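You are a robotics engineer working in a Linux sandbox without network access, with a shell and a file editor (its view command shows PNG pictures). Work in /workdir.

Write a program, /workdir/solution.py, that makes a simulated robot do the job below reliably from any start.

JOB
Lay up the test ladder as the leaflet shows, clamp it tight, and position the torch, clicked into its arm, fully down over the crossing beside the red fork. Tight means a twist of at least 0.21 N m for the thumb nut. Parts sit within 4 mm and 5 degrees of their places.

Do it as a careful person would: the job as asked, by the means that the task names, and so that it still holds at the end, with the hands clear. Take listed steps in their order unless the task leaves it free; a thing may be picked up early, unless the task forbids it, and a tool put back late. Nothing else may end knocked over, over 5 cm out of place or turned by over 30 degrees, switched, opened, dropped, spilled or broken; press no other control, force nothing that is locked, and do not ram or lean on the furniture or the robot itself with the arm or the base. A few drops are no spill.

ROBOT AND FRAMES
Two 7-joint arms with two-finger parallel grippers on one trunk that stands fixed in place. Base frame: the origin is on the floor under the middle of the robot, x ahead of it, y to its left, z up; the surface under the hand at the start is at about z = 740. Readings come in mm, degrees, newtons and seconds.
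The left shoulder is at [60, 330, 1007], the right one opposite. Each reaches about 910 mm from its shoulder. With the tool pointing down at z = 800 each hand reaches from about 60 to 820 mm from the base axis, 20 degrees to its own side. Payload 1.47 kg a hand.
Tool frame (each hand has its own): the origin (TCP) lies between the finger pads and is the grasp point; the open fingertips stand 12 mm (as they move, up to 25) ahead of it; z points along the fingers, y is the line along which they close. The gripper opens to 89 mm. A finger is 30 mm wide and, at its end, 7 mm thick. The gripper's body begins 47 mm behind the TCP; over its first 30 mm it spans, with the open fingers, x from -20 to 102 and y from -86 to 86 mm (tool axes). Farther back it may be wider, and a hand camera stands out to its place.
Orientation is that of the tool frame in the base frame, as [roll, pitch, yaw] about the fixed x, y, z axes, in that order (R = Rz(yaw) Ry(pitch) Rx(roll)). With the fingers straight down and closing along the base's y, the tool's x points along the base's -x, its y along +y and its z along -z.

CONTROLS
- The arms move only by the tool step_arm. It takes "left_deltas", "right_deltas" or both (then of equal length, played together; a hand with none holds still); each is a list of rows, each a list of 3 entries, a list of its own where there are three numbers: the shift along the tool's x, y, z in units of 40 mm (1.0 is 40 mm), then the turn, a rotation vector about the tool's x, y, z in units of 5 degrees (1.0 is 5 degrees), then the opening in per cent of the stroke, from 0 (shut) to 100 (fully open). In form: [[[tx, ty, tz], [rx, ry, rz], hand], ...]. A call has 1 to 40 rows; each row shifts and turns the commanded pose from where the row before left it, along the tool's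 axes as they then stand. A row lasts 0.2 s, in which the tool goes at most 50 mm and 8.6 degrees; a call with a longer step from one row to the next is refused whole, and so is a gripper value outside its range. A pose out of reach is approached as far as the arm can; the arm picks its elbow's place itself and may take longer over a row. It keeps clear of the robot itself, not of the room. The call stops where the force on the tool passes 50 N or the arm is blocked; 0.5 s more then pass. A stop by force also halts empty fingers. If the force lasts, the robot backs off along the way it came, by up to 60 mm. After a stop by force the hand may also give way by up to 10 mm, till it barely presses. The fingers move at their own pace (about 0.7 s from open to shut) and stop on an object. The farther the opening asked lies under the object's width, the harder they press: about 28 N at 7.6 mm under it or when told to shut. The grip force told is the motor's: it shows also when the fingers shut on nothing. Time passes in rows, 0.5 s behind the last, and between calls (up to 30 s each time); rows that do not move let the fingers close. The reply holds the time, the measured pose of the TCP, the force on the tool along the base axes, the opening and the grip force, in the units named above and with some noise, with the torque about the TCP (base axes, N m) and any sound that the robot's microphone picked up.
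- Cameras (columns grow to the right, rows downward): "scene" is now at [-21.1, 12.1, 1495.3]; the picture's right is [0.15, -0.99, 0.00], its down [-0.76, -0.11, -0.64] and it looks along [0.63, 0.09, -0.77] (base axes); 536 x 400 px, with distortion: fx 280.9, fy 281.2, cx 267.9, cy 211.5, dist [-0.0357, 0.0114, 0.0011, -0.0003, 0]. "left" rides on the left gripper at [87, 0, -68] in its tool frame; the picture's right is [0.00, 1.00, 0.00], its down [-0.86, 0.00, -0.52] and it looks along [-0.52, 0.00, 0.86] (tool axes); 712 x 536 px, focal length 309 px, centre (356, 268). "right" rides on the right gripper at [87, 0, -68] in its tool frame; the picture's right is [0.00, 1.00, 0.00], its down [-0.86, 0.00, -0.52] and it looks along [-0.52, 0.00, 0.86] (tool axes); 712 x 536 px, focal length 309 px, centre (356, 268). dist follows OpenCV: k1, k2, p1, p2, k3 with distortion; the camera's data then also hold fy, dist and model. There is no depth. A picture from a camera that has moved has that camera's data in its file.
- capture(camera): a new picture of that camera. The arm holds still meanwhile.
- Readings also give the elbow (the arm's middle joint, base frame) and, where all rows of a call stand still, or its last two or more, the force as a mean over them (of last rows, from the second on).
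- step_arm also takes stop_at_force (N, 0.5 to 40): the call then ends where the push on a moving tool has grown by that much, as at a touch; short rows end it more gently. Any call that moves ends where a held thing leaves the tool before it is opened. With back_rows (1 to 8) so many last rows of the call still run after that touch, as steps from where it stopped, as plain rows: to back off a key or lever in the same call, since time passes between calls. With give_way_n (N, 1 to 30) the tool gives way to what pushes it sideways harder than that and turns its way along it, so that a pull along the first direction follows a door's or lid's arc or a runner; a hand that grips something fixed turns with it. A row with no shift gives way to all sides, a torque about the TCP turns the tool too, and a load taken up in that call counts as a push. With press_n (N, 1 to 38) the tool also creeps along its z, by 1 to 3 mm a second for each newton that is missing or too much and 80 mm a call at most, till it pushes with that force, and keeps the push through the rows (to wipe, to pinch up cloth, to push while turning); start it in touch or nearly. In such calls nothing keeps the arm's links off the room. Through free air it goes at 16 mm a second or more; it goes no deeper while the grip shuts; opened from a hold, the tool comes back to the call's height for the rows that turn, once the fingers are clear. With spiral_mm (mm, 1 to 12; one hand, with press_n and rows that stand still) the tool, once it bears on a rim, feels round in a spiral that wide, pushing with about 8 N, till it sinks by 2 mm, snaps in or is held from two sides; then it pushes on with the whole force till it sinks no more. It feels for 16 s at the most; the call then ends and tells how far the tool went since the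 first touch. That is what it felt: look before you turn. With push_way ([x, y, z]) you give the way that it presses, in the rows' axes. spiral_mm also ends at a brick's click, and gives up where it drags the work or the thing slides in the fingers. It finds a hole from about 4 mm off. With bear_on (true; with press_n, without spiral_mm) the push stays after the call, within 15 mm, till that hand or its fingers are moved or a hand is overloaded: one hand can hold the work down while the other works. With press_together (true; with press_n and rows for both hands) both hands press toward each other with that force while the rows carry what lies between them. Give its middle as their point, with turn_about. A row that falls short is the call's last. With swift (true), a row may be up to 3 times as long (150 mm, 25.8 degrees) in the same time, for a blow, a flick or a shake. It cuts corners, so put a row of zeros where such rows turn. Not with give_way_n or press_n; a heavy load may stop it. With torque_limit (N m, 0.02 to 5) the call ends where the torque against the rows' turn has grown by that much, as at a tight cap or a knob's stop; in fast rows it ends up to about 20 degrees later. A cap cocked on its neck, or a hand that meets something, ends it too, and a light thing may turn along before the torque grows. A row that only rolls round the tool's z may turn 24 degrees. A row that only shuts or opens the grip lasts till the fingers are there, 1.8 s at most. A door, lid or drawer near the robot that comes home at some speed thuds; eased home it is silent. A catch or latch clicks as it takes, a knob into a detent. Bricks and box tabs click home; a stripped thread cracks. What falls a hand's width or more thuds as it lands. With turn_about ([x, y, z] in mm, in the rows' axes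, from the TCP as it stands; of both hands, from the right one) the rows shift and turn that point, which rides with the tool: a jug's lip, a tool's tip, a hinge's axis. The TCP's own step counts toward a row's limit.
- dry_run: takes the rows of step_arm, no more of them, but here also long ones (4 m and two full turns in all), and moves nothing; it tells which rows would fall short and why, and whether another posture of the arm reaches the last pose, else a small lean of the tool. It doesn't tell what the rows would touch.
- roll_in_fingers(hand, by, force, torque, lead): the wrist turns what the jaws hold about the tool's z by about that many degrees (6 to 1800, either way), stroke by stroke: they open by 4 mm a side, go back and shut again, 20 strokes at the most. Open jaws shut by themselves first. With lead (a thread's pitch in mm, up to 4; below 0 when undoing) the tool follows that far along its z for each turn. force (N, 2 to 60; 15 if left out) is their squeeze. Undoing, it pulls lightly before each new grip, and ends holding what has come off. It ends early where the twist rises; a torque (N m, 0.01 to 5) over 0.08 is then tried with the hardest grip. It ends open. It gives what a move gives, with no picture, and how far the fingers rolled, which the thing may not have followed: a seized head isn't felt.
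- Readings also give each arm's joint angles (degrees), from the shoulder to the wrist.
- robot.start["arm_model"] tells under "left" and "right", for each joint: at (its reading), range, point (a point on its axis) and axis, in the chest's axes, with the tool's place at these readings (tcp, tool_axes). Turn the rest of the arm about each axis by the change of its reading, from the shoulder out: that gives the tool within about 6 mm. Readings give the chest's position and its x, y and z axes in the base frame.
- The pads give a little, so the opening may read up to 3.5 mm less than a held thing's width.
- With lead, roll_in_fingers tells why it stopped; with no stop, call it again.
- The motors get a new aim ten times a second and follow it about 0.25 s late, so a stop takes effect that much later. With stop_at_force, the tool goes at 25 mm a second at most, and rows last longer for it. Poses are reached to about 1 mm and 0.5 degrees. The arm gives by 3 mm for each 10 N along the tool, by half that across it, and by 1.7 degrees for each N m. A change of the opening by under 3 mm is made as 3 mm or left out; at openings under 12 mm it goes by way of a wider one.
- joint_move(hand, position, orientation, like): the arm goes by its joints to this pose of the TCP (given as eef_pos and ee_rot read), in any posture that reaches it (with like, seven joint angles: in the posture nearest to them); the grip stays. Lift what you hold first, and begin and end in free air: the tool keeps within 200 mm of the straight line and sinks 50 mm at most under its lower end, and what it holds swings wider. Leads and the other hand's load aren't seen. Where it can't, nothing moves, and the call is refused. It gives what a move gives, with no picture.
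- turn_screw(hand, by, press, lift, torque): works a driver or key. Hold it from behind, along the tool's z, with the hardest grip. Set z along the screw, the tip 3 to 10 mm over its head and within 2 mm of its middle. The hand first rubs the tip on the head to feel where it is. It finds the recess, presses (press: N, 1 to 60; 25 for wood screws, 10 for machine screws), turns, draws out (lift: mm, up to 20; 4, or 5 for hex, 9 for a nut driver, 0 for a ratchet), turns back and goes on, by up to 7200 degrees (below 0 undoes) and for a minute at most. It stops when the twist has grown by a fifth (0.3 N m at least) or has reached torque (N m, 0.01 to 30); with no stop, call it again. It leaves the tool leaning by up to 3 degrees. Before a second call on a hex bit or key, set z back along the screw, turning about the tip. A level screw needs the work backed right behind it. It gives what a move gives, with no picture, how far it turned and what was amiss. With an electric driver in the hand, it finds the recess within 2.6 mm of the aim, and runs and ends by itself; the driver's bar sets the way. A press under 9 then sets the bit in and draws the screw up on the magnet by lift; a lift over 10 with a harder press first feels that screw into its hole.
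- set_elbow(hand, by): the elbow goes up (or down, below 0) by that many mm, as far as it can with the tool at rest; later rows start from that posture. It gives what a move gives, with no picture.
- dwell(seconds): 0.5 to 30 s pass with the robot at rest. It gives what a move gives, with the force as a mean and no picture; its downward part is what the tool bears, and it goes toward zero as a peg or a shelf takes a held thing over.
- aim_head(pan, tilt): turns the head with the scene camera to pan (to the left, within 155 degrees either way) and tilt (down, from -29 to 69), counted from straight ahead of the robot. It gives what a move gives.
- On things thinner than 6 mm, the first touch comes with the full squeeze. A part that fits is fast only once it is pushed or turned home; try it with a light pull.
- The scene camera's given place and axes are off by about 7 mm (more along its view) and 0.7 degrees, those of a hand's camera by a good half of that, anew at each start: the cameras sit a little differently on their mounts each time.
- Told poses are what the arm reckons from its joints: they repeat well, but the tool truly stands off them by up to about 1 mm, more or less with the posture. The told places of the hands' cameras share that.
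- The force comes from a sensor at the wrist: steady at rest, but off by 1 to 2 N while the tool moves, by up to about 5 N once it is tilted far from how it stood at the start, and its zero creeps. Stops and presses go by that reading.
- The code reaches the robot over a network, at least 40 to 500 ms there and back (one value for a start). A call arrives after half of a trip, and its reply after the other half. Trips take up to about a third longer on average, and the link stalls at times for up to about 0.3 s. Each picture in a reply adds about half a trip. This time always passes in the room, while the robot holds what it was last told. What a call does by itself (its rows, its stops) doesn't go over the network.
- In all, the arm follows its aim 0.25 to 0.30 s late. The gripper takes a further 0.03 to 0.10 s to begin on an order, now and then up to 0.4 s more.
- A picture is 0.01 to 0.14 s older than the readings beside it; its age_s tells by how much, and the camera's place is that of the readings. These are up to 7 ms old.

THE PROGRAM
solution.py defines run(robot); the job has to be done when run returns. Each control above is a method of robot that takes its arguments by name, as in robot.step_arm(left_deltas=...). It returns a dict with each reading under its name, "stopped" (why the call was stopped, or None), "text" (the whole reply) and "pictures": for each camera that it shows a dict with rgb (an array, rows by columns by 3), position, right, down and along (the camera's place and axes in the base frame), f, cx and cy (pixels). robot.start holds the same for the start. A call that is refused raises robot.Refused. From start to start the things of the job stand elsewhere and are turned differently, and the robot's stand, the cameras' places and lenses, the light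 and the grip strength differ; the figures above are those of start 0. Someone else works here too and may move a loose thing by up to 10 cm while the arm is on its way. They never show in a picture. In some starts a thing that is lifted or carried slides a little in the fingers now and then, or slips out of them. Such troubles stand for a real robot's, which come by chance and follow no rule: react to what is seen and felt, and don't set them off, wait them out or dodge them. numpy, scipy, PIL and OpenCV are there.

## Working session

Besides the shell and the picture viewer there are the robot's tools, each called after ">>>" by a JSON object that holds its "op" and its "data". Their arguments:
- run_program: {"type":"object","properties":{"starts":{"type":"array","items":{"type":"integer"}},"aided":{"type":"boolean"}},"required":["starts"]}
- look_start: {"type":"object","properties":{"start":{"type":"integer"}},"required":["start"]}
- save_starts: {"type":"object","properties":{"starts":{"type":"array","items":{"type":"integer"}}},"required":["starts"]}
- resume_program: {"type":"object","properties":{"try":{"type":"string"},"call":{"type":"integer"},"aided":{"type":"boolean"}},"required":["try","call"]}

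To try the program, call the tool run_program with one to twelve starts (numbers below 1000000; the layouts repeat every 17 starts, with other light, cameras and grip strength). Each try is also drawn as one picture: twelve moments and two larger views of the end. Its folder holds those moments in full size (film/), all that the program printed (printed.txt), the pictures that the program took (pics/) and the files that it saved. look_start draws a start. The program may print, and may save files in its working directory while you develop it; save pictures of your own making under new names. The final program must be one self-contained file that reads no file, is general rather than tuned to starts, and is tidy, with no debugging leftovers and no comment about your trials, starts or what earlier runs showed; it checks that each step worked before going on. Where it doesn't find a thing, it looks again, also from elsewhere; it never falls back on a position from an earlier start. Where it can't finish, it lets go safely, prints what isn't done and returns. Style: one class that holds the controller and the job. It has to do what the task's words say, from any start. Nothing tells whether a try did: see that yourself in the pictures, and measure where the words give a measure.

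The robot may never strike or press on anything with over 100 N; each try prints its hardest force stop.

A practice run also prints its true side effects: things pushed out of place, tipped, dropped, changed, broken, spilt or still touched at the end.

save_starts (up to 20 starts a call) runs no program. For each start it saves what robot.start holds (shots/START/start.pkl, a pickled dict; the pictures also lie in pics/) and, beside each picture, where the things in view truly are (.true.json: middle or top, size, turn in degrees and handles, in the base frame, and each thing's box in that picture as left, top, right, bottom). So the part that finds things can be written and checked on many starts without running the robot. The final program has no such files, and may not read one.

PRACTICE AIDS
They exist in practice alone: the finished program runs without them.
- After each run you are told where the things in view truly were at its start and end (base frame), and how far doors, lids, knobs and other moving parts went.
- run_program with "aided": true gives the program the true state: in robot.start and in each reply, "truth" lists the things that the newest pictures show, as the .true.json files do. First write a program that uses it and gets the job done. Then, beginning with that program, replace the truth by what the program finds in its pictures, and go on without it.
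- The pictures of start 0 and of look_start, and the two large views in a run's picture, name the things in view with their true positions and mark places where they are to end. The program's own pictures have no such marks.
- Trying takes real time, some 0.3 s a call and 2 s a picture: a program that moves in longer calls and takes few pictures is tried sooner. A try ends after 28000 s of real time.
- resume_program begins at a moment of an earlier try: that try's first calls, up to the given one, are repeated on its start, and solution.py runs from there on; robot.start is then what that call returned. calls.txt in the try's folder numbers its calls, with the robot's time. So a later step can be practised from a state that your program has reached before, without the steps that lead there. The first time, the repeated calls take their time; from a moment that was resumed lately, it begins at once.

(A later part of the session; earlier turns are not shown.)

```bash
cd /workdir; ls; cat build.sh; wc -l src/*; cat src/a_head.py
```

```text
__pycache__
build.sh
cal1.py
cal2.py
cal8.pkl
g2.py
geo.py
job.py
lay.py
lib0.py
lib1.py
mont.py
pics
runs
shots
solution.py
src
start0
t1.py
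t2.py
v
views8.pkl
cd /workdir; cat $(ls src/*.py | LC_ALL=C sort -V -t_ -k1,1) > job.py
  249 src/a_head.py
  141 src/b1_view.py
   24 src/b2_colour.py
  195 src/c_move.py
  138 src/d_look.py
  747 total
"""Lay up the test ladder in its jig, clamp it, and set the torch over the marked crossing.

Lengths are in mm, angles in degrees, poses are 4x4 matrices. Unless a name says otherwise they
are in the jig frame: its origin lies under the middle of the two outer pin holes, x points from
the inner forks to the outer ones, and z is the height over the floor.

The hand cameras are first calibrated on the jig. Parts are found by colour and measured by fitting
their outlines to several pictures; grasps and paths are chosen against a solid model of the bench.
"""
from itertools import product
from types import SimpleNamespace as Record

import cv2
import numpy as np
from scipy.optimize import least_squares
from scipy.spatial.transform import Rotation

X, Y, Z = np.eye(3)
HANDS = ("left", "right")
STROKE = 88.9
CAMERA = np.array([87.0, 0.0, -68.0])
BENCH, PLATE = 740.0, 760.0
BENCH_X, BENCH_Y = (-215.0, 430.0), (-700.0, 690.0)
ARC_CENTRE = -471.2
FORK_ANGLES = (16.5, 11.0, 5.5, 0.0, -5.5, -11.0, -16.5)
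RED_FORK = -11.0
MAST = np.array([60.0, -260.0])
HOLDER = np.array([139.5, -148.2])
GREEN, GREY, BLUE, RED, DARK, STEEL, OTHER = range(7)


# ---------------------------------------------------------------- poses and solids

def unit(vectors):
    return vectors / np.maximum(np.linalg.norm(vectors, axis=-1, keepdims=True), 1e-9)


def dot(first, second):
    return np.sum(first * second, axis=-1)


def ramp(values, zero, one):
    return np.clip((values - zero) / (one - zero), 0, 1)


def angle_between(first, second):
    return np.degrees(np.arccos(np.clip(dot(unit(first), unit(second)), -1, 1)))


def shift(x, y, z):
    pose = np.eye(4)
    pose[:3, 3] = x, y, z
    return pose


def turn(axis, angle=1.0):
    pose = np.eye(4)
    pose[:3, :3] = Rotation.from_rotvec(np.asarray(axis, float) * angle, degrees=True).as_matrix()
    return pose


def swing(first, second):
    """The smallest turn that takes one direction to another."""
    across = np.cross(first, second)
    if np.linalg.norm(across) < 1e-6:
        across = np.cross(first, [0.6, 0.64, 0.48])
    return turn(unit(across), angle_between(first, second))


def turn_vector(pose):
    return Rotation.from_matrix(pose[..., :3, :3]).as_rotvec(degrees=True)


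def apply(pose, points):
    return points @ pose[:3, :3].T + pose[:3, 3]


def on_arc(angle, radius, height):
    """The frame at this place on the jig's arcs, with x pointing outward."""
    return shift(ARC_CENTRE, 0, height) @ turn(Z, angle) @ shift(radius, 0, 0)


def taper(first, second, tint=OTHER):
    """The solid between two level rectangles, each given as (xs, ys, z)."""
    corners = [(x, y, z) for xs, ys, z in (first, second) for x in xs for y in ys]
    normals = unit(np.array([X, Y, Z, Y + Z, Y - Z]))
    return Record(corners=np.array(corners, float), normals=normals, tint=tint)


def block(xs, ys, zs, tint=OTHER):
    return taper((xs, ys, zs[0]), (xs, ys, zs[1]), tint)


def rod(radius, zs, tint=OTHER):
    """A cylinder about the z axis, or a cone if two radii are given."""
    angles = np.linspace(0, 2 * np.pi, 24, endpoint=False)
    corners = [(r * np.cos(a), r * np.sin(a), z) for r, z in zip(np.broadcast_to(radius, 2), zs) for a in angles]
    return Record(corners=np.array(corners), normals=unit(np.array([X, Y, Z, X + Y, X - Y])), tint=tint)


def placed(pose, solids):
    return [Record(corners=apply(pose, s.corners), normals=s.normals @ pose[:3, :3].T, tint=s.tint) for s in solids]


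def bent(radius, half_angle, count, make):
    """Solids along an arc that passes the origin along z and bulges toward x."""
    step = 2 * half_angle / count
    half = radius * np.tan(np.radians(step / 2))
    return [solid for k in range(count) for solid in
            placed(along_arc(radius, step * (k + 0.5) - half_angle), [make((-half, half))])]


def along_arc(radius, angle):
    return shift(-radius, 0, 0) @ turn(Y, -angle) @ shift(radius, 0, 0)


def skin(solids, spacing):
    """Points all over these solids."""
    points = []
    for solid in solids:
        if len(solid.corners) == 8:
            grid = solid.corners.reshape(2, 2, 2, 3)
        else:
            grid = solid.corners.reshape(2, -1, 3)[:, ::3]
        for axis in range(3 if grid.ndim == 4 else 1):
            first, last = np.take(grid, 0, axis), np.take(grid, 1, axis)
            count = int(np.ceil(np.linalg.norm(last - first, axis=-1).max() / spacing)) + 1
            grid = np.linspace(first, last, count, axis=axis)
        outer = np.ones(grid.shape[:-1], bool)
        if grid.ndim == 4:
            outer[1:-1, 1:-1, 1:-1] = False
        points.append(grid[outer])
    return np.concatenate(points)


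def bundle(solids):
    """Solids as arrays: each is the space between five pairs of planes."""
    spans = [solid.corners @ solid.normals.T for solid in solids]
    return Record(normals=np.array([solid.normals for solid in solids]),
                  near=np.array([span.min(0) for span in spans]), far=np.array([span.max(0) for span in spans]),
                  low=np.array([solid.corners.min(0) for solid in solids]),
                  high=np.array([solid.corners.max(0) for solid in solids]))


def clearance(points, world, enough=15.0):
    """The least distance from these points to the bundled solids, as far as it is under `enough`."""
    close = np.flatnonzero(np.all((world.low < points.max(0) + enough) & (world.high > points.min(0) - enough), 1))
    if not len(close):
        return enough
    points = points[points[:, 2] < world.high[close, 2].max() + enough]
    pairs = np.ones((len(points), len(close)), bool)
    for axis in range(3):
        pairs &= points[:, axis, None] > world.low[close, axis] - enough
        pairs &= points[:, axis, None] < world.high[close, axis] + enough
    point, solid = np.nonzero(pairs)
    solid = close[solid]
    along = np.einsum("ij,ikj->ik", points[point], world.normals[solid])
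    return np.maximum(along - world.far[solid], world.near[solid] - along).max(1).min(initial=enough)


def hit_depths(origin, rays, normals, near, far):
    """How far along each ray the solid between these planes begins; infinite for a miss."""
    rates = normals @ rays.T
    rates[np.abs(rates) < 1e-9] = 1e-9
    first, second = (near - normals @ origin)[:, None] / rates, (far - normals @ origin)[:, None] / rates
    enter, leave = np.minimum(first, second).max(0), np.maximum(first, second).min(0)
    return np.where((enter < leave) & (enter > 0), enter, np.inf)


# ---------------------------------------------------------------- what things look like

def fingertip(gap):
    """How far the fingertips stand ahead of the TCP."""
    return np.sqrt(55.0 ** 2 - (gap / 2 - 9) ** 2) - 29.6


def finger_solids(gap):
    tip, inner = fingertip(gap), gap / 2
    return [solid for side in (0, 180) for solid in placed(turn(Z, side), [
        block((-15, 15), (inner, inner + 7), (tip - 7.5, tip)),
        block((-15, 15), (inner, inner + 13.7), (tip - 41, tip - 7.5))])]


def linkage_solids(gap):
    tip, inner = fingertip(gap), gap / 2
    knee_y, knee_z = 56 + 0.39 * gap, tip - 61 - 0.25 * gap
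    return [solid for side in (0, 180) for solid in placed(turn(Z, side), [
        taper(((-15, 15), (inner + 2, inner + 17), tip - 40), ((-15, 15), (inner + 2, knee_y), knee_z)),
        taper(((-10, 10), (40, knee_y), knee_z), ((-10, 10), (40, 58), -92))])]


HAND_BODY = [taper(((-25, 25), (-58, 58), -44), ((-42, 42), (-54, 54), -150)),
             block((-43, 43), (-58, 58), (-190, -150)), block((-60, -30), (-22, 22), (-122, -78)),
             block((72, 118), (-21, 21), (-103, -58)), block((35, 80), (-9, 9), (-132, -82))]
PLATE_SOLID = block((-139, 91), (-210, 210), (BENCH, PLATE), GREY)
RAIL_SOLID = block((120, 160), (-178, 202), (BENCH, 756), BLUE)
HOLES = [on_arc(angle, radius, PLATE) for angle in (13.75, -13.75) for radius in (485, 425)]
STUDS = [on_arc(angle, 455, 0) for angle in (21, -21)]


def fixture_solids():
    """Everything on the bench that stays where it is."""
    solids = [block(BENCH_X, BENCH_Y, (BENCH - 40, BENCH), GREEN), PLATE_SOLID, RAIL_SOLID,
              block((15, 105), (-310, -210), (BENCH, PLATE), GREY)]
    for angle, (radius, flip) in product(FORK_ANGLES, ((522, 0), (388, 180))):
        tint = RED if (angle, radius) == (RED_FORK, 522) else DARK
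        solids += placed(on_arc(angle, radius, PLATE) @ turn(Z, flip), [
            block((0, 12), (5, 10.5), (0, 26), tint), block((0, 12), (-10.5, -5), (0, 26), tint),
            block((12, 17.5), (-10.5, 10.5), (0, 26), tint)])
    for side in (1, -1):
        for radius in (513.2, 396.8):
            solids += placed(on_arc(13.75 * side, radius, PLATE), [block((-5.2, 5.2), (-7, 7), (0, 14), DARK)])
        for radius in (500, 410):
            solids += placed(on_arc(20.2 * side, radius, PLATE), [block((-8, 8), (0, 10 * side), (0, 14), DARK)])
        for x in (77, -125):
            solids += placed(shift(x, 196 * side, PLATE), [rod(9, (0, 7), STEEL)])
    for stud in STUDS:
        solids += placed(stud, [rod(10, (PLATE, 782), DARK), rod(4, (782, 805), STEEL)])
    for y in (-15, -71):
        solids += placed(shift(140, y, 0), [rod(3, (756, 768), STEEL)])
    solids += placed(shift(*HOLDER, 0), [rod(17, (756, 840), DARK)])
    solids += [block((x - 8, x + 8), (222, 425), (BENCH, 752), DARK) for x in (-130, -4, 122)]
    solids += [block((-190, 90), (y - 8, y + 8), (BENCH, 752), DARK) for y in (-370, -440)]
    return solids + placed(shift(*MAST, 0), [rod(35, (PLATE, 766), DARK), rod(26, (766, 787), RED)])


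def stand_solids(angle, slide):
    """The mast with its carriage and boom, swung clockwise by `angle`, the boom drawn out by `slide`."""
    solids = [block((-14, 14), (-14, 14), (787, 946), STEEL), block((-18, 18), (-18, 18), (820, 828), DARK),
              block((-17, 17), (-17, 17), (946, 951), DARK), block((-20, 20), (-53, 19), (868, 914), RED)]
    solids += placed(shift(0, -38, 0), [rod(11, (914, 950), DARK)])
    solids += placed(shift(-slide, -38, 0), [block((-86, 126), (-10, 10), (881, 901), STEEL),
                                             block((126, 132), (-13, 13), (878, 904), DARK)])
    solids += placed(shift(-103 - slide, -38, 0), [rod(19, (879, 903), DARK)])
    return placed(shift(*MAST, 0) @ turn(Z, -angle), solids)


def leaflet_solids(pose, half_width=210):
    """The leaflet on its stand, from the middle of its lower edge."""
    return placed(pose @ turn(Y, 30), [block((0, 60), (-half_width, half_width), (-10, 305))])


def other_hand(hand):
    return HANDS[hand == "left"]


LOOKING_TURNS = [(turn(Z, toward) @ turn(Y, lean) @ turn(Z, yaw - toward) @ turn(Y, 180))[:3, :3]
                 for lean, toward in [(0, 0), *product((18, 36), range(0, 360, 45))] for yaw in range(0, 360, 20)]
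SEARCH_PLACES = ((330, -330, 0), (560, -100, 35), (100, -560, -35))
```

```bash
cd /workdir; cat src/b1_view.py src/b2_colour.py
```

```text
# ---------------------------------------------------------------- pictures

def make_view(picture):
    told = np.eye(4)
    told[:3] = np.column_stack([picture[key] for key in ("right", "down", "along", "position")])
    rgb = np.asarray(picture["rgb"])
    lens = np.array([[picture["f"], 0, picture["cx"]], [0, picture.get("fy", picture["f"]), picture["cy"]], [0, 0, 1]])
    if picture.get("dist") is not None:
        rgb = cv2.undistort(rgb, lens, np.asarray(picture["dist"], float))
    return Record(rgb=rgb, told=told, pose=told, focal=np.diag(lens)[:2], centre=lens[:2, 2] - 0.5, maps={})


def project(view, points):
    """Pixels and depths of points."""
    local = (points - view.pose[:3, 3]) @ view.pose[:3, :3]
    return local[..., :2] / np.maximum(local[..., 2:], 1.0) * view.focal + view.centre, local[..., 2]


def rays_through(view, pixels):
    """Rays of depth one."""
    flat = (pixels - view.centre) / view.focal
    return np.concatenate([flat, np.ones_like(flat[..., :1])], -1) @ view.pose[:3, :3].T


def at_height(view, pixels, height):
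    rays = rays_through(view, pixels)
    return view.pose[:3, 3] + rays * ((height - view.pose[2, 3]) / np.minimum(rays[..., 2], -1e-3))[..., None]


def sample(image, pixels, outside=0, blend=True):
    """The image's values at a two-dimensional array of pixels."""
    return cv2.remap(image, np.clip(pixels, -9e3, 9e3).astype(np.float32), None,
                     cv2.INTER_LINEAR if blend else cv2.INTER_NEAREST, borderValue=[outside] * 4)


def render(view, solids):
    """Depth and tint of the solids in this view, at half its size."""
    height, width = view.rgb.shape[0] // 2, view.rgb.shape[1] // 2
    rays = rays_through(view, np.dstack(np.meshgrid(np.arange(width), np.arange(height))) * 2 + 0.5)
    depth, tint = np.full((height, width), 5e3, np.float32), np.full((height, width), OTHER, np.uint8)
    world = bundle(solids)
    for k, solid in enumerate(solids):
        pixels, depths = project(view, solid.corners)
        left, top = np.clip(pixels.min(0) / 2 - 1, 0, (width, height)).astype(int)
        right, bottom = np.clip(pixels.max(0) / 2 + 2, 0, (width, height)).astype(int)
        if depths.min() < 1 < depths.max():
            left, top, right, bottom = 0, 0, width, height
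        window = np.s_[top:bottom, left:right]
        if depths.max() > 1 and depth[window].size:
            hits = hit_depths(view.pose[:3, 3], rays[window].reshape(-1, 3), world.normals[k], world.near[k],
                              world.far[k]).reshape(depth[window].shape)
            tint[window][hits < depth[window]] = solid.tint
            depth[window] = np.minimum(depth[window], hits)
    return depth, tint


def shades(rgb):
    """Brightness, redness and blueness on a logarithmic scale; the last two are measured against green."""
    red, green, blue = cv2.split(np.log(rgb.astype(np.float32) + 6))
    return green, red - green, blue - green


def outline(view, solids, spacing):
    """Points on the silhouette of convex solids, and the silhouette's outward normals there."""
    points, normals, hulls = [np.zeros((0, 3))], [np.zeros((0, 2))], []
    for solid in solids:
        pixels, depths = project(view, solid.corners)
        if depths.min() < 15:
            continue
        first = cv2.convexHull(pixels.astype(np.float32), returnPoints=False).ravel()
        second = np.roll(first, -1)
        sides = pixels[second] - pixels[first]
        lengths = np.maximum(np.linalg.norm(sides, axis=1), 1e-6)
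        outward = sides[:, ::-1] * (1, -1) / lengths[:, None]
        ends = np.cumsum(lengths)
        marks = np.arange(spacing / 2, ends[-1], spacing)
        side = np.searchsorted(ends, marks)
        back = ((ends[side] - marks) / lengths[side])[:, None]
        points.append(solid.corners[second[side]] * (1 - back) + solid.corners[first[side]] * back)
        normals.append(outward[side])
        hulls.append((outward, dot(outward, pixels[first])))
    points, normals = np.concatenate(points), np.concatenate(normals)
    beyond = project(view, points)[0] + normals
    free = np.ones(len(points), bool)
    for outward, offsets in hulls:
        free &= (beyond @ outward.T - offsets).max(1) > 0.3
    return points[free], normals[free]


def find_edges(view, solids, likeness, reach, spacing=3.0):
    """Where the picture shows the unhidden silhouette of the solids, within `reach` pixels of its place.

    `likeness` holds two maps: how like the thing's colour each pixel is, and where that tells nothing.
    """
    like, mute = likeness
    points, normals = outline(view, solids, spacing)
    pixels, depths = project(view, points)
    if len(points):
        probes = pixels[:, None] + normals[:, None] * np.array([-1.0, 3.0])[:, None]
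        open_to_view = sample(view.depth, probes / 2 - 0.25, blend=False).min(1) > depths - 4
        open_to_view &= sample(mute, probes / 2 - 0.25, 1, blend=False)[:, 1] == 0
        points, normals, pixels = points[open_to_view], normals[open_to_view], pixels[open_to_view]
    if not len(points):
        return Record(points=points, normals=normals, pixels=pixels, offsets=np.zeros(0), strength=np.zeros(0))
    steps = np.arange(-reach - 4, reach + 5)
    profiles = sample(like, pixels[:, None] + normals[:, None] * steps[:, None]).astype(np.float32) / 255
    kernel = np.array([[0.5, 1, 1, 0, -1, -1, -0.5]], np.float32) / 2.5
    drops = cv2.filter2D(profiles, -1, kernel)[:, 3:-3]
    best = 1 + np.argmax(drops[:, 1:-1] * (1 - 0.35 * (steps[4:-4] / reach) ** 2), 1)
    before, peak, after = (drops[np.arange(len(best)), best + k] for k in (-1, 0, 1))
    offsets = best - reach - 1 + np.clip((after - before) / np.maximum(4 * peak - 2 * before - 2 * after, 1e-3), -1, 1)
    return Record(points=points, normals=normals, pixels=pixels + normals * offsets[:, None], offsets=offsets,
                  strength=ramp(peak, 0.15, 0.6))


def match_jig(view):
    """The jig's rough pose in the base frame by the colours of plate, rail and bench, and how well they match."""
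    cell = 6.0
    xs, ys = np.arange(-100, 1200, cell), np.arange(-1100, 1100, cell)
    pixels = project(view, np.dstack([*np.meshgrid(xs, ys, indexing="ij"), np.full((len(xs), len(ys)), PLATE)]))[0]
    light, red, blue = shades(cv2.blur(view.rgb, (3, 3)))
    layers = np.dstack([0.3 * light, -(red + blue), 0.6 * (blue - red)])
    seen = sample(np.ones_like(light), pixels)[..., None]
    plan = sample(layers - np.median(layers, (0, 1)), pixels) * seen
    grid = np.dstack(np.meshgrid(*[np.arange(-45, 46) * cell] * 2, indexing="ij"))
    best = (-1.0, None)
    for yaw in range(-45, 46, 3):
        x, y = np.moveaxis(grid @ turn(Z, yaw)[:2, :2], 2, 0)
        pattern = np.zeros((*x.shape, 3), np.float32)
        pattern[:] = 0.0, 0.45, 0.05
        pattern[(x > -139) & (x < 91) & (abs(y) < 210)] = 0.12, 0.05, 0.0
        pattern[(x > 118) & (x < 160) & (y > -178) & (y < 202)] = -0.05, 0.15, 0.55
        known = (x > -185) & (x < 200) & (abs(y) < 235)
        pattern = (pattern - pattern[known].mean(0)) * known[..., None]
        scores = cv2.matchTemplate(plan, pattern, cv2.TM_CCORR) / np.sum(pattern ** 2)
        row, column = np.unravel_index(scores.argmax(), scores.shape)
        if scores.max() > best[0]:
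            best = float(scores.max()), shift(xs[row + 45], ys[column + 45], 0) @ turn(Z, yaw)
    return best


BENCH_SHADES = np.array([4.8, -0.28, -0.2])


def likeness(view, colour):
    """How like this colour each pixel is, and a half-size map of where fixtures make that meaningless."""
    if colour not in view.maps:
        light, red, blue = (layer - offset for layer, offset in zip(shades(view.rgb), view.balance))
        if colour == "plate":
            like, mute = ramp(red + blue, -0.42, -0.14), view.tint != GREEN
        elif colour == "rail":
            like, mute = ramp(blue, -0.1, 0.3), view.tint != GREEN
        elif colour == "hole":
            around = cv2.morphologyEx(light, cv2.MORPH_CLOSE, np.ones((29, 29)))
            like, mute = ramp(around - light, 0.12, 0.55), view.tint != GREY
        view.maps[colour] = (255 * like).astype(np.uint8), mute.astype(np.uint8)
    return view.maps[colour]


def support(edge_sets):
    """The share of the expected outline that the pictures bear out."""
    return (sum(np.sum(edges.strength * np.exp(-(edges.offsets / 2) ** 2)) for edges in edge_sets)
            / (5 + sum(len(edges.offsets) for edges in edge_sets)))
```

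```bash
cd /workdir; cat src/c_move.py src/d_look.py
```

```text
# ---------------------------------------------------------------- the robot at work

class LadderJob:
    """The controller of both arms and the job that they do."""

    def __init__(self, robot):
        self.robot, self.readings = robot, robot.start
        chest = np.array(robot.start["chest position"])
        self.shoulders = {hand: chest + robot.start["arm_model"][hand]["point"][0] for hand in HANDS}
        self.aims = {hand: self.told_pose(hand) for hand in HANDS}
        self.gaps = {hand: STROKE for hand in HANDS}
        self.jig = {hand: np.eye(4) for hand in HANDS}
        self.mounts = {hand: np.eye(4) for hand in HANDS}
        self.balances = {hand: np.zeros(3) for hand in HANDS}
        self.hands, self.parked, self.parts = list(HANDS), set(), []
        self.fixtures, self.stand = fixture_solids(), stand_solids(0, 0)
        self.leaflet = leaflet_solids(shift(205, 60, BENCH), 330)
        self.skins = {}

    # ------------------------------------------------------------ moving

    def call(self, control, **arguments):
        self.readings = getattr(self.robot, control)(**arguments)
        return self.readings["stopped"]

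    def told_pose(self, hand):
        """The tool's pose in the base frame."""
        pose = shift(*self.readings[hand + "_eef_pos"])
        pose[:3, :3] = Rotation.from_euler("xyz", self.readings[hand + "_ee_rot"], degrees=True).as_matrix()
        return pose

    def pose(self, hand):
        return np.linalg.inv(self.jig[hand]) @ self.told_pose(hand)

    def aim(self, hand):
        return np.linalg.inv(self.jig[hand]) @ self.aims[hand]

    def gap(self, hand):
        return self.readings[hand + "_finger_gap"]

    def posture(self, hand, poses):
        """How an arm with its elbow up would stand at these poses, and how near it is to its limits."""
        shoulder = apply(np.linalg.inv(self.jig[hand]), self.shoulders[hand])
        across, along = poses[..., :3, 0], poses[..., :3, 2]
        forearm = behind = poses[..., :3, 3] - 247 * along - shoulder
        for _ in range(4):
            out = unit(forearm - dot(forearm, along)[..., None] * along)
            wrist = behind - 76 * out
            span = np.linalg.norm(wrist, axis=-1, keepdims=True)
            line = wrist / span
            up = unit(Z - line * line[..., 2:])
            bend = np.arccos(np.clip((span ** 2 + 351.2 ** 2 - 297.7 ** 2) / (702.4 * span), -1, 1)) + np.radians(12.75)
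            forearm = np.cos(bend) * line - np.sin(bend) * up
        span = span[..., 0]
        roll = np.degrees(np.arctan2(dot(np.cross(across, out), along), dot(out, across)))
        twist, pitch = angle_between(np.cross(forearm, along), np.cross(up, line)), angle_between(forearm, along)
        strain = np.max([ramp(span, 600, 640), ramp(span, 290, 220), ramp(abs(roll), 120, 166),
                         ramp(twist, 60, 110), ramp(pitch, 30, 12), ramp(pitch, 130, 160)], 0)
        return Record(strain=strain, roll=roll, wrist=wrist + shoulder, forearm=forearm)

    def leg(self, hand, start, end, roll, step=38.0):
        """Poses from start to end that keep the last joint, now at `roll`, within its range; and its last angle."""
        lean = swing(start[:3, 2], end[:3, 2])
        spin = turn_vector(np.linalg.inv(lean @ start) @ end)[2]
        wanted = float(self.posture(hand, end).roll)
        if abs(wanted - roll + spin) > 200:
            spin -= 360 * np.sign(wanted - roll + spin)
        way, lean = end[:3, 3] - start[:3, 3], turn_vector(lean)
        count = int(np.ceil(max(np.linalg.norm(way) / step, np.hypot(np.linalg.norm(lean), spin) / 6.6, 1)))
        shares = np.arange(1, count + 1)[:, None] / count
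        shares = (shares + shares ** 2 * (3 - 2 * shares)) / 2
        poses = np.tile(np.eye(4), (count, 1, 1))
        poses[:, :3, :3] = (Rotation.from_rotvec(shares * lean, degrees=True).as_matrix() @ start[:3, :3]
                            @ Rotation.from_rotvec(shares * spin * Z, degrees=True).as_matrix())
        poses[:, :3, 3] = start[:3, 3] + shares * way
        return poses, wanted

    def path(self, hand, start, stops, step=38.0):
        roll, poses = float(self.posture(hand, start).roll), []
        if np.allclose(start, self.aim(hand), atol=0.01):
            roll += 360 * round((self.readings[hand + "_joint angles"][6] - roll) / 360)
        for stop in stops:
            leg, roll = self.leg(hand, start, stop, roll, step)
            poses, start = poses + list(leg), stop
        return np.array(poses)

    def rows(self, hand, poses):
        steps = np.linalg.inv([self.aim(hand), *poses[:-1]]) @ poses
        opening = float(np.clip(100 * self.gaps[hand] / STROKE, 0, 100))
        return [[(step[:3, 3] / 40).tolist(), (spin / 5).tolist(), opening] for step, spin in zip(steps, turn_vector(steps))]

    def play(self, hand, poses, **options):
        """Run the tool through these poses; tells why it stopped, if it did."""
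        self.parked.discard(hand)
        rows, stopped = self.rows(hand, poses), None
        while rows and not stopped:
            stopped, rows = self.call("step_arm", **{hand + "_deltas": rows[:40]}, **options), rows[40:]
        self.aims[hand] = self.jig[hand] @ poses[-1]
        miss = np.linalg.inv(poses[-1]) @ self.pose(hand)
        if stopped or np.linalg.norm(miss[:3, 3]) > 1.6 or np.linalg.norm(turn_vector(miss)) > 1.0:
            self.aims[hand] = self.told_pose(hand)
        return stopped

    def move(self, hand, *stops, step=38.0):
        """Go through free air."""
        stopped = self.play(hand, np.array([*self.path(hand, self.aim(hand), stops, step), stops[-1]]))
        if stopped:
            raise RuntimeError(f"the {hand} hand was stopped: {stopped}")
        miss = np.linalg.inv(stops[-1]) @ self.pose(hand)
        if np.linalg.norm(miss[:3, 3]) > 8 or np.linalg.norm(turn_vector(miss)) > 4:
            raise RuntimeError(f"the {hand} hand fell short of its goal")

    def feel(self, hand, goal, force=4.0):
        """Go slowly toward the goal till something is touched; tells how far short of it the tool stands."""
        stopped = self.play(hand, self.path(hand, self.aim(hand), [goal], 4.0), stop_at_force=force)
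        if stopped and "as much as was asked" not in stopped:
            raise RuntimeError(f"the {hand} hand was stopped: {stopped}")
        return float(np.linalg.norm(self.pose(hand)[:3, 3] - goal[:3, 3]))

    def set_gap(self, hand, gap):
        self.gaps[hand] = gap
        self.play(hand, np.array([self.aim(hand)] * 2))

    # ------------------------------------------------------------ keeping clear

    def world(self, *left_out):
        """All known solids but those of the parts left out."""
        loose = [solid for part in self.parts if not any(part is other for other in left_out)
                 for solid in placed(part.pose, part.kind.solids)]
        return bundle(self.fixtures + self.stand + self.leaflet + loose)

    def hand_points(self, gap):
        gap = round(gap)
        if gap not in self.skins:
            self.skins[gap] = np.concatenate(
                [skin(finger_solids(gap), 4), skin(linkage_solids(gap), 8), skin(HAND_BODY, 14)])
        return self.skins[gap]

    def room(self, hand, poses, points, world, needed=-np.inf):
        """The least clearance of these points of the tool, and of the wrist, along the poses."""
        arm, least = self.posture(hand, poses), np.inf
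        for pose, wrist, forearm in zip(poses, arm.wrist, arm.forearm):
            balls = np.array([apply(pose, -220 * Z), apply(pose, -255 * Z), wrist, wrist - 70 * forearm, wrist - 140 * forearm])
            least = min(least, clearance(apply(pose, points), world), clearance(balls, world, 70) - 55)
            if least < needed:
                break
        return least

    def route(self, hand, start, end, points, world, carrying=False):
        """The stops of a low, clear way between two poses, or None."""
        shoulder = apply(np.linalg.inv(self.jig[hand]), self.shoulders[hand])
        needed = min(12.0, self.room(hand, np.array([start, end]), points, world) - 1.5)
        allowed = max(0.99, self.posture(hand, start).strain + 0.01)
        ways = [[end]]
        for rise, pull in sorted(product((0, 30, 60, 100, 140, 190, 250), (0, 60, 130, 200)), key=lambda way: way[0] + 0.4 * way[1]):
            stops = [start.copy(), end.copy()]
            for stop in stops:
                nearest = min(stop[0, 3], -140) if carrying else -np.inf
                stop[:2, 3] += pull * unit(shoulder[:2] - stop[:2, 3])
                stop[0, 3], stop[2, 3] = max(stop[0, 3], nearest), max(start[2, 3], end[2, 3]) + rise
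            ways.append([stop for stop, old in zip(stops, (start, end)) if not np.allclose(stop, old, atol=0.5)] + [end])
        for stops in ways:
            poses = self.path(hand, start, stops, 18.0)
            if self.posture(hand, poses).strain.max() <= allowed and self.room(hand, poses, points, world, needed) >= needed:
                return stops
        return None

    def in_reach(self, hand, stops):
        poses = self.path(hand, self.aim(hand), stops)
        poses = poses[np.unique(np.linspace(0, len(poses) - 1, 40).round().astype(int))]
        return "every row is in reach" in self.robot.dry_run(**{hand + "_deltas": self.rows(hand, poses)})

    def travel(self, hand, goal, load=None):
        """Go to a pose by a clear way; `load` is the part in the hand."""
        self.park(other_hand(hand))
        points = self.hand_points(max(self.gap(hand), self.gaps[hand]))
        if load:
            points = np.concatenate([points, apply(load.held, load.kind.points)])
        stops = self.route(hand, self.aim(hand), goal, points, self.world(load), load is not None)
        if stops is None:
            raise RuntimeError(f"the {hand} hand has no clear way")
        self.move(hand, *stops)

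    def park(self, hand):
        """Take an idle hand up and aside, out of the other's way."""
        if hand in self.parked:
            return
        side = 1 if hand == "left" else -1
        goal = np.linalg.inv(self.jig[hand]) @ shift(270, 470 * side, 1080) @ turn(Z, 100 * side) @ turn(Y, 180)
        self.gaps[hand] = STROKE if self.gaps[hand] == 0 else self.gaps[hand]
        stops = self.route(hand, self.aim(hand), goal, self.hand_points(self.gaps[hand]), self.world())
        self.move(hand, *(stops or [shift(0, 0, 80) @ self.aim(hand), goal]))
        self.parked.add(hand)

    # ------------------------------------------------------------ looking

    def look(self, hand):
        view = make_view(self.robot.capture(camera=hand)["pictures"][hand])
        view.hand, view.gap, view.tool = hand, self.gap(hand), self.told_pose(hand)
        return self.prepare(view)

    def prepare(self, view):
        """Give a view its calibrated pose, what the fixtures would look like in it, and its colour balance."""
        to_jig = np.linalg.inv(self.jig[view.hand])
        view.pose = to_jig @ view.told @ self.mounts[view.hand]
        hand = placed(to_jig @ view.tool, finger_solids(view.gap) + linkage_solids(view.gap) + HAND_BODY[:1])
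        depth, view.tint = render(view, self.fixtures + self.stand + self.leaflet + hand)
        view.depth, view.maps = cv2.erode(depth, np.ones((3, 3))), {}
        bench = view.tint == GREEN
        if bench.sum() > 4000:
            self.balances[view.hand] = np.array([np.median(layer[bench]) for layer in shades(view.rgb[::2, ::2])]) - BENCH_SHADES
        view.balance = self.balances[view.hand]
        return view

    def viewpoints(self, hand, target, distance, direction=-Z, insist=1.0, apart_from=(), roll=None):
        """Tool poses from which the hand's camera sees the target, the handiest first.

        The camera should look along `direction`, and from another side than the views in `apart_from`.
        """
        here = self.aim(hand)
        turns = np.array([here[:3, :3], *LOOKING_TURNS])[:, None]
        rays = np.array([unit(np.array([-np.tan(back), np.tan(side), 1]))
                         for back, side in product(np.radians([4, 18, 32]), np.radians([0, -22, 22]))])
        sights = np.einsum("tsij,sj->tsi", turns, rays)
        poses = np.tile(np.eye(4), (*sights.shape[:2], 1, 1))
        poses[..., :3, :3], poses[..., :3, 3] = turns, target - distance * sights - turns @ CAMERA
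        poses, sights = poses.reshape(-1, 4, 4), sights.reshape(-1, 3)
        arm = self.posture(hand, poses)
        costs = (insist * angle_between(sights, direction) + 0.25 * angle_between(poses[:, :3, 2], -Z) + 30 * arm.strain
                 + 0.04 * np.linalg.norm(poses[:, :3, 3] - here[:3, 3], axis=1)
                 + np.tile(np.abs(rays[:, 1]), len(turns)) * 12)
        if roll is None:
            costs += 0.1 * abs(arm.roll - self.readings[hand + "_joint angles"][6]) + 0.15 * angle_between(poses[:, :3, 2], here[:3, 2])
        else:
            costs += 0.6 * abs(arm.roll - roll)
        for view in apart_from:
            costs += 3 * np.maximum(0, 30 - angle_between(sights, target - view.pose[:3, 3]))
        world, points = self.world(), self.hand_points(max(self.gap(hand), self.gaps[hand]))
        walls = bundle(self.fixtures + self.stand + self.leaflet)
        for k in np.argsort(costs):
            if arm.strain[k] < 0.9 and poses[k, 2, 3] > 840 and self.room(hand, poses[k:k + 1], points, world) > 14 \
                    and clearance(target - np.outer(np.arange(25, distance, 6), sights[k]), walls, 5) > 2:
                yield poses[k]

    def look_at(self, hand, target, distance, **wishes):
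        """Take a picture of the target; None if this hand cannot."""
        self.park(other_hand(hand))
        points = self.hand_points(max(self.gap(hand), self.gaps[hand]))
        for _, pose in zip(range(8), self.viewpoints(hand, np.asarray(target, float), distance, **wishes)):
            stops = self.route(hand, self.aim(hand), pose, points, self.world())
            if stops and self.in_reach(hand, stops):
                self.move(hand, *stops)
                return self.look(hand)
        return None

    def nearest_hands(self, point):
        return sorted(self.hands, key=lambda hand: np.linalg.norm(apply(self.jig[hand], point) - self.shoulders[hand]))

    # ------------------------------------------------------------ the jig and the cameras

    def calibrate(self, hand, views, reaches):
        """Fit the jig's pose and the camera's mount to the plate, the rail and the holes; tells how well they fit."""
        landmarks = [([PLATE_SOLID], "plate", 9, 0.5), ([RAIL_SOLID], "rail", 9, 0.5)]
        landmarks += [(placed(hole, [rod(5.5, (-0.1, 0))]), "hole", 3, 1.0) for hole in HOLES]
        jig = self.jig[hand]
        centre = shift(0, 0, PLATE)
        spread = np.array([30, 30, 10, 0.15, 0.15, 5, 4, 4, 4, 0.4, 0.4, 0.4])

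        def settle(values):
            self.jig[hand] = jig @ centre @ shift(*values[:3]) @ turn(values[3:6]) @ np.linalg.inv(centre)
            self.mounts[hand] = shift(*values[6:9]) @ turn(values[9:])
            for view in views:
                view.pose = np.linalg.inv(self.jig[hand]) @ view.told @ self.mounts[hand]

        def misfits(values):
            settle(values)
            return np.concatenate([weight * edges.strength * dot(project(view, edges.points)[0] - edges.pixels, edges.normals)
                                   for view, edges, weight in found] + [2 * values / spread])

        values = np.concatenate([np.zeros(6), self.mounts[hand][:3, 3], turn_vector(self.mounts[hand])])
        for reach in reaches:
            found = [(view, find_edges(view, solids, likeness(view, colour), reach, spacing), weight)
                     for view in map(self.prepare, views) for solids, colour, spacing, weight in landmarks]
            values = least_squares(misfits, values, loss="soft_l1", f_scale=reach / 6, x_scale=spread, max_nfev=12).x
            settle(values)
        for view in views:
            self.prepare(view)
        return support([edges for _, edges, _ in found])

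    def find_jig(self):
        pictures = self.robot.start["pictures"]
        for attempt in range(len(SEARCH_PLACES) + 1):
            views = {name: make_view(picture) for name, picture in pictures.items()}
            for score, pose in sorted((match_jig(view) for view in views.values()), key=lambda match: -match[0]):
                for hand in sorted(HANDS, key=lambda hand: np.linalg.norm(views[hand].told[:2, 3] - pose[:2, 3])):
                    view = views[hand]
                    view.hand, view.gap, view.tool = hand, self.gap(hand), self.told_pose(hand)
                    self.jig[hand], self.mounts[hand] = pose, np.eye(4)
                    if score > 0.35 and self.calibrate(hand, [view], (14, 9, 5, 3)) > 0.55:
                        self.jig[other_hand(hand)], self.mounts[other_hand(hand)] = self.jig[hand], np.eye(4)
                        return
            if attempt < len(SEARCH_PLACES):
                pictures = self.look_around(*SEARCH_PLACES[attempt])
        raise RuntimeError("the jig was not found")

    def look_around(self, left, right, pan):
        """Pictures of all cameras, with the hands held high at these places across the robot."""
        for hand, across in zip(HANDS, (left, right)):
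            self.jig[hand] = np.eye(4)
            self.move(hand, shift(380, across, 1100) @ turn(Z, 60 if hand == "left" else -60) @ turn(Y, 180))
        self.call("aim_head", pan=pan, tilt=52)
        return {name: self.robot.capture(camera=name)["pictures"][name] for name in ("scene", *HANDS)}

    def calibrate_hands(self):
        """Let each hand that reaches the jig look at it from all round; returns the pictures."""
        centre, views = np.array([-29.0, 0.0, PLATE]), []
        self.hands = [hand for hand in self.nearest_hands(centre)
                      if np.linalg.norm((apply(self.jig[hand], centre) - self.shoulders[hand])[:2]) < 800]
        for hand in self.hands[::-1]:
            side, own = np.sign(self.readings[hand + "_joint angles"][6]), []
            for roll, lean in ((130, 20), (65, 0), (0, 20), (-65, 0), (-130, 20)):
                direction = turn(Z, 1.4 * roll)[:3, :3] @ turn(Y, lean)[:3, :3] @ -Z
                view = self.look_at(hand, centre, 235, direction=direction, insist=0.3, roll=side * roll, apart_from=own[-1:])
                own += [view] if view else []
            if len(own) < 3 or self.calibrate(hand, own, (14, 8, 4, 3)) < 0.6:
                self.hands.remove(hand)
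            else:
                views += own
        if not self.hands:
            raise RuntimeError("no hand could measure the jig")
        return views
```

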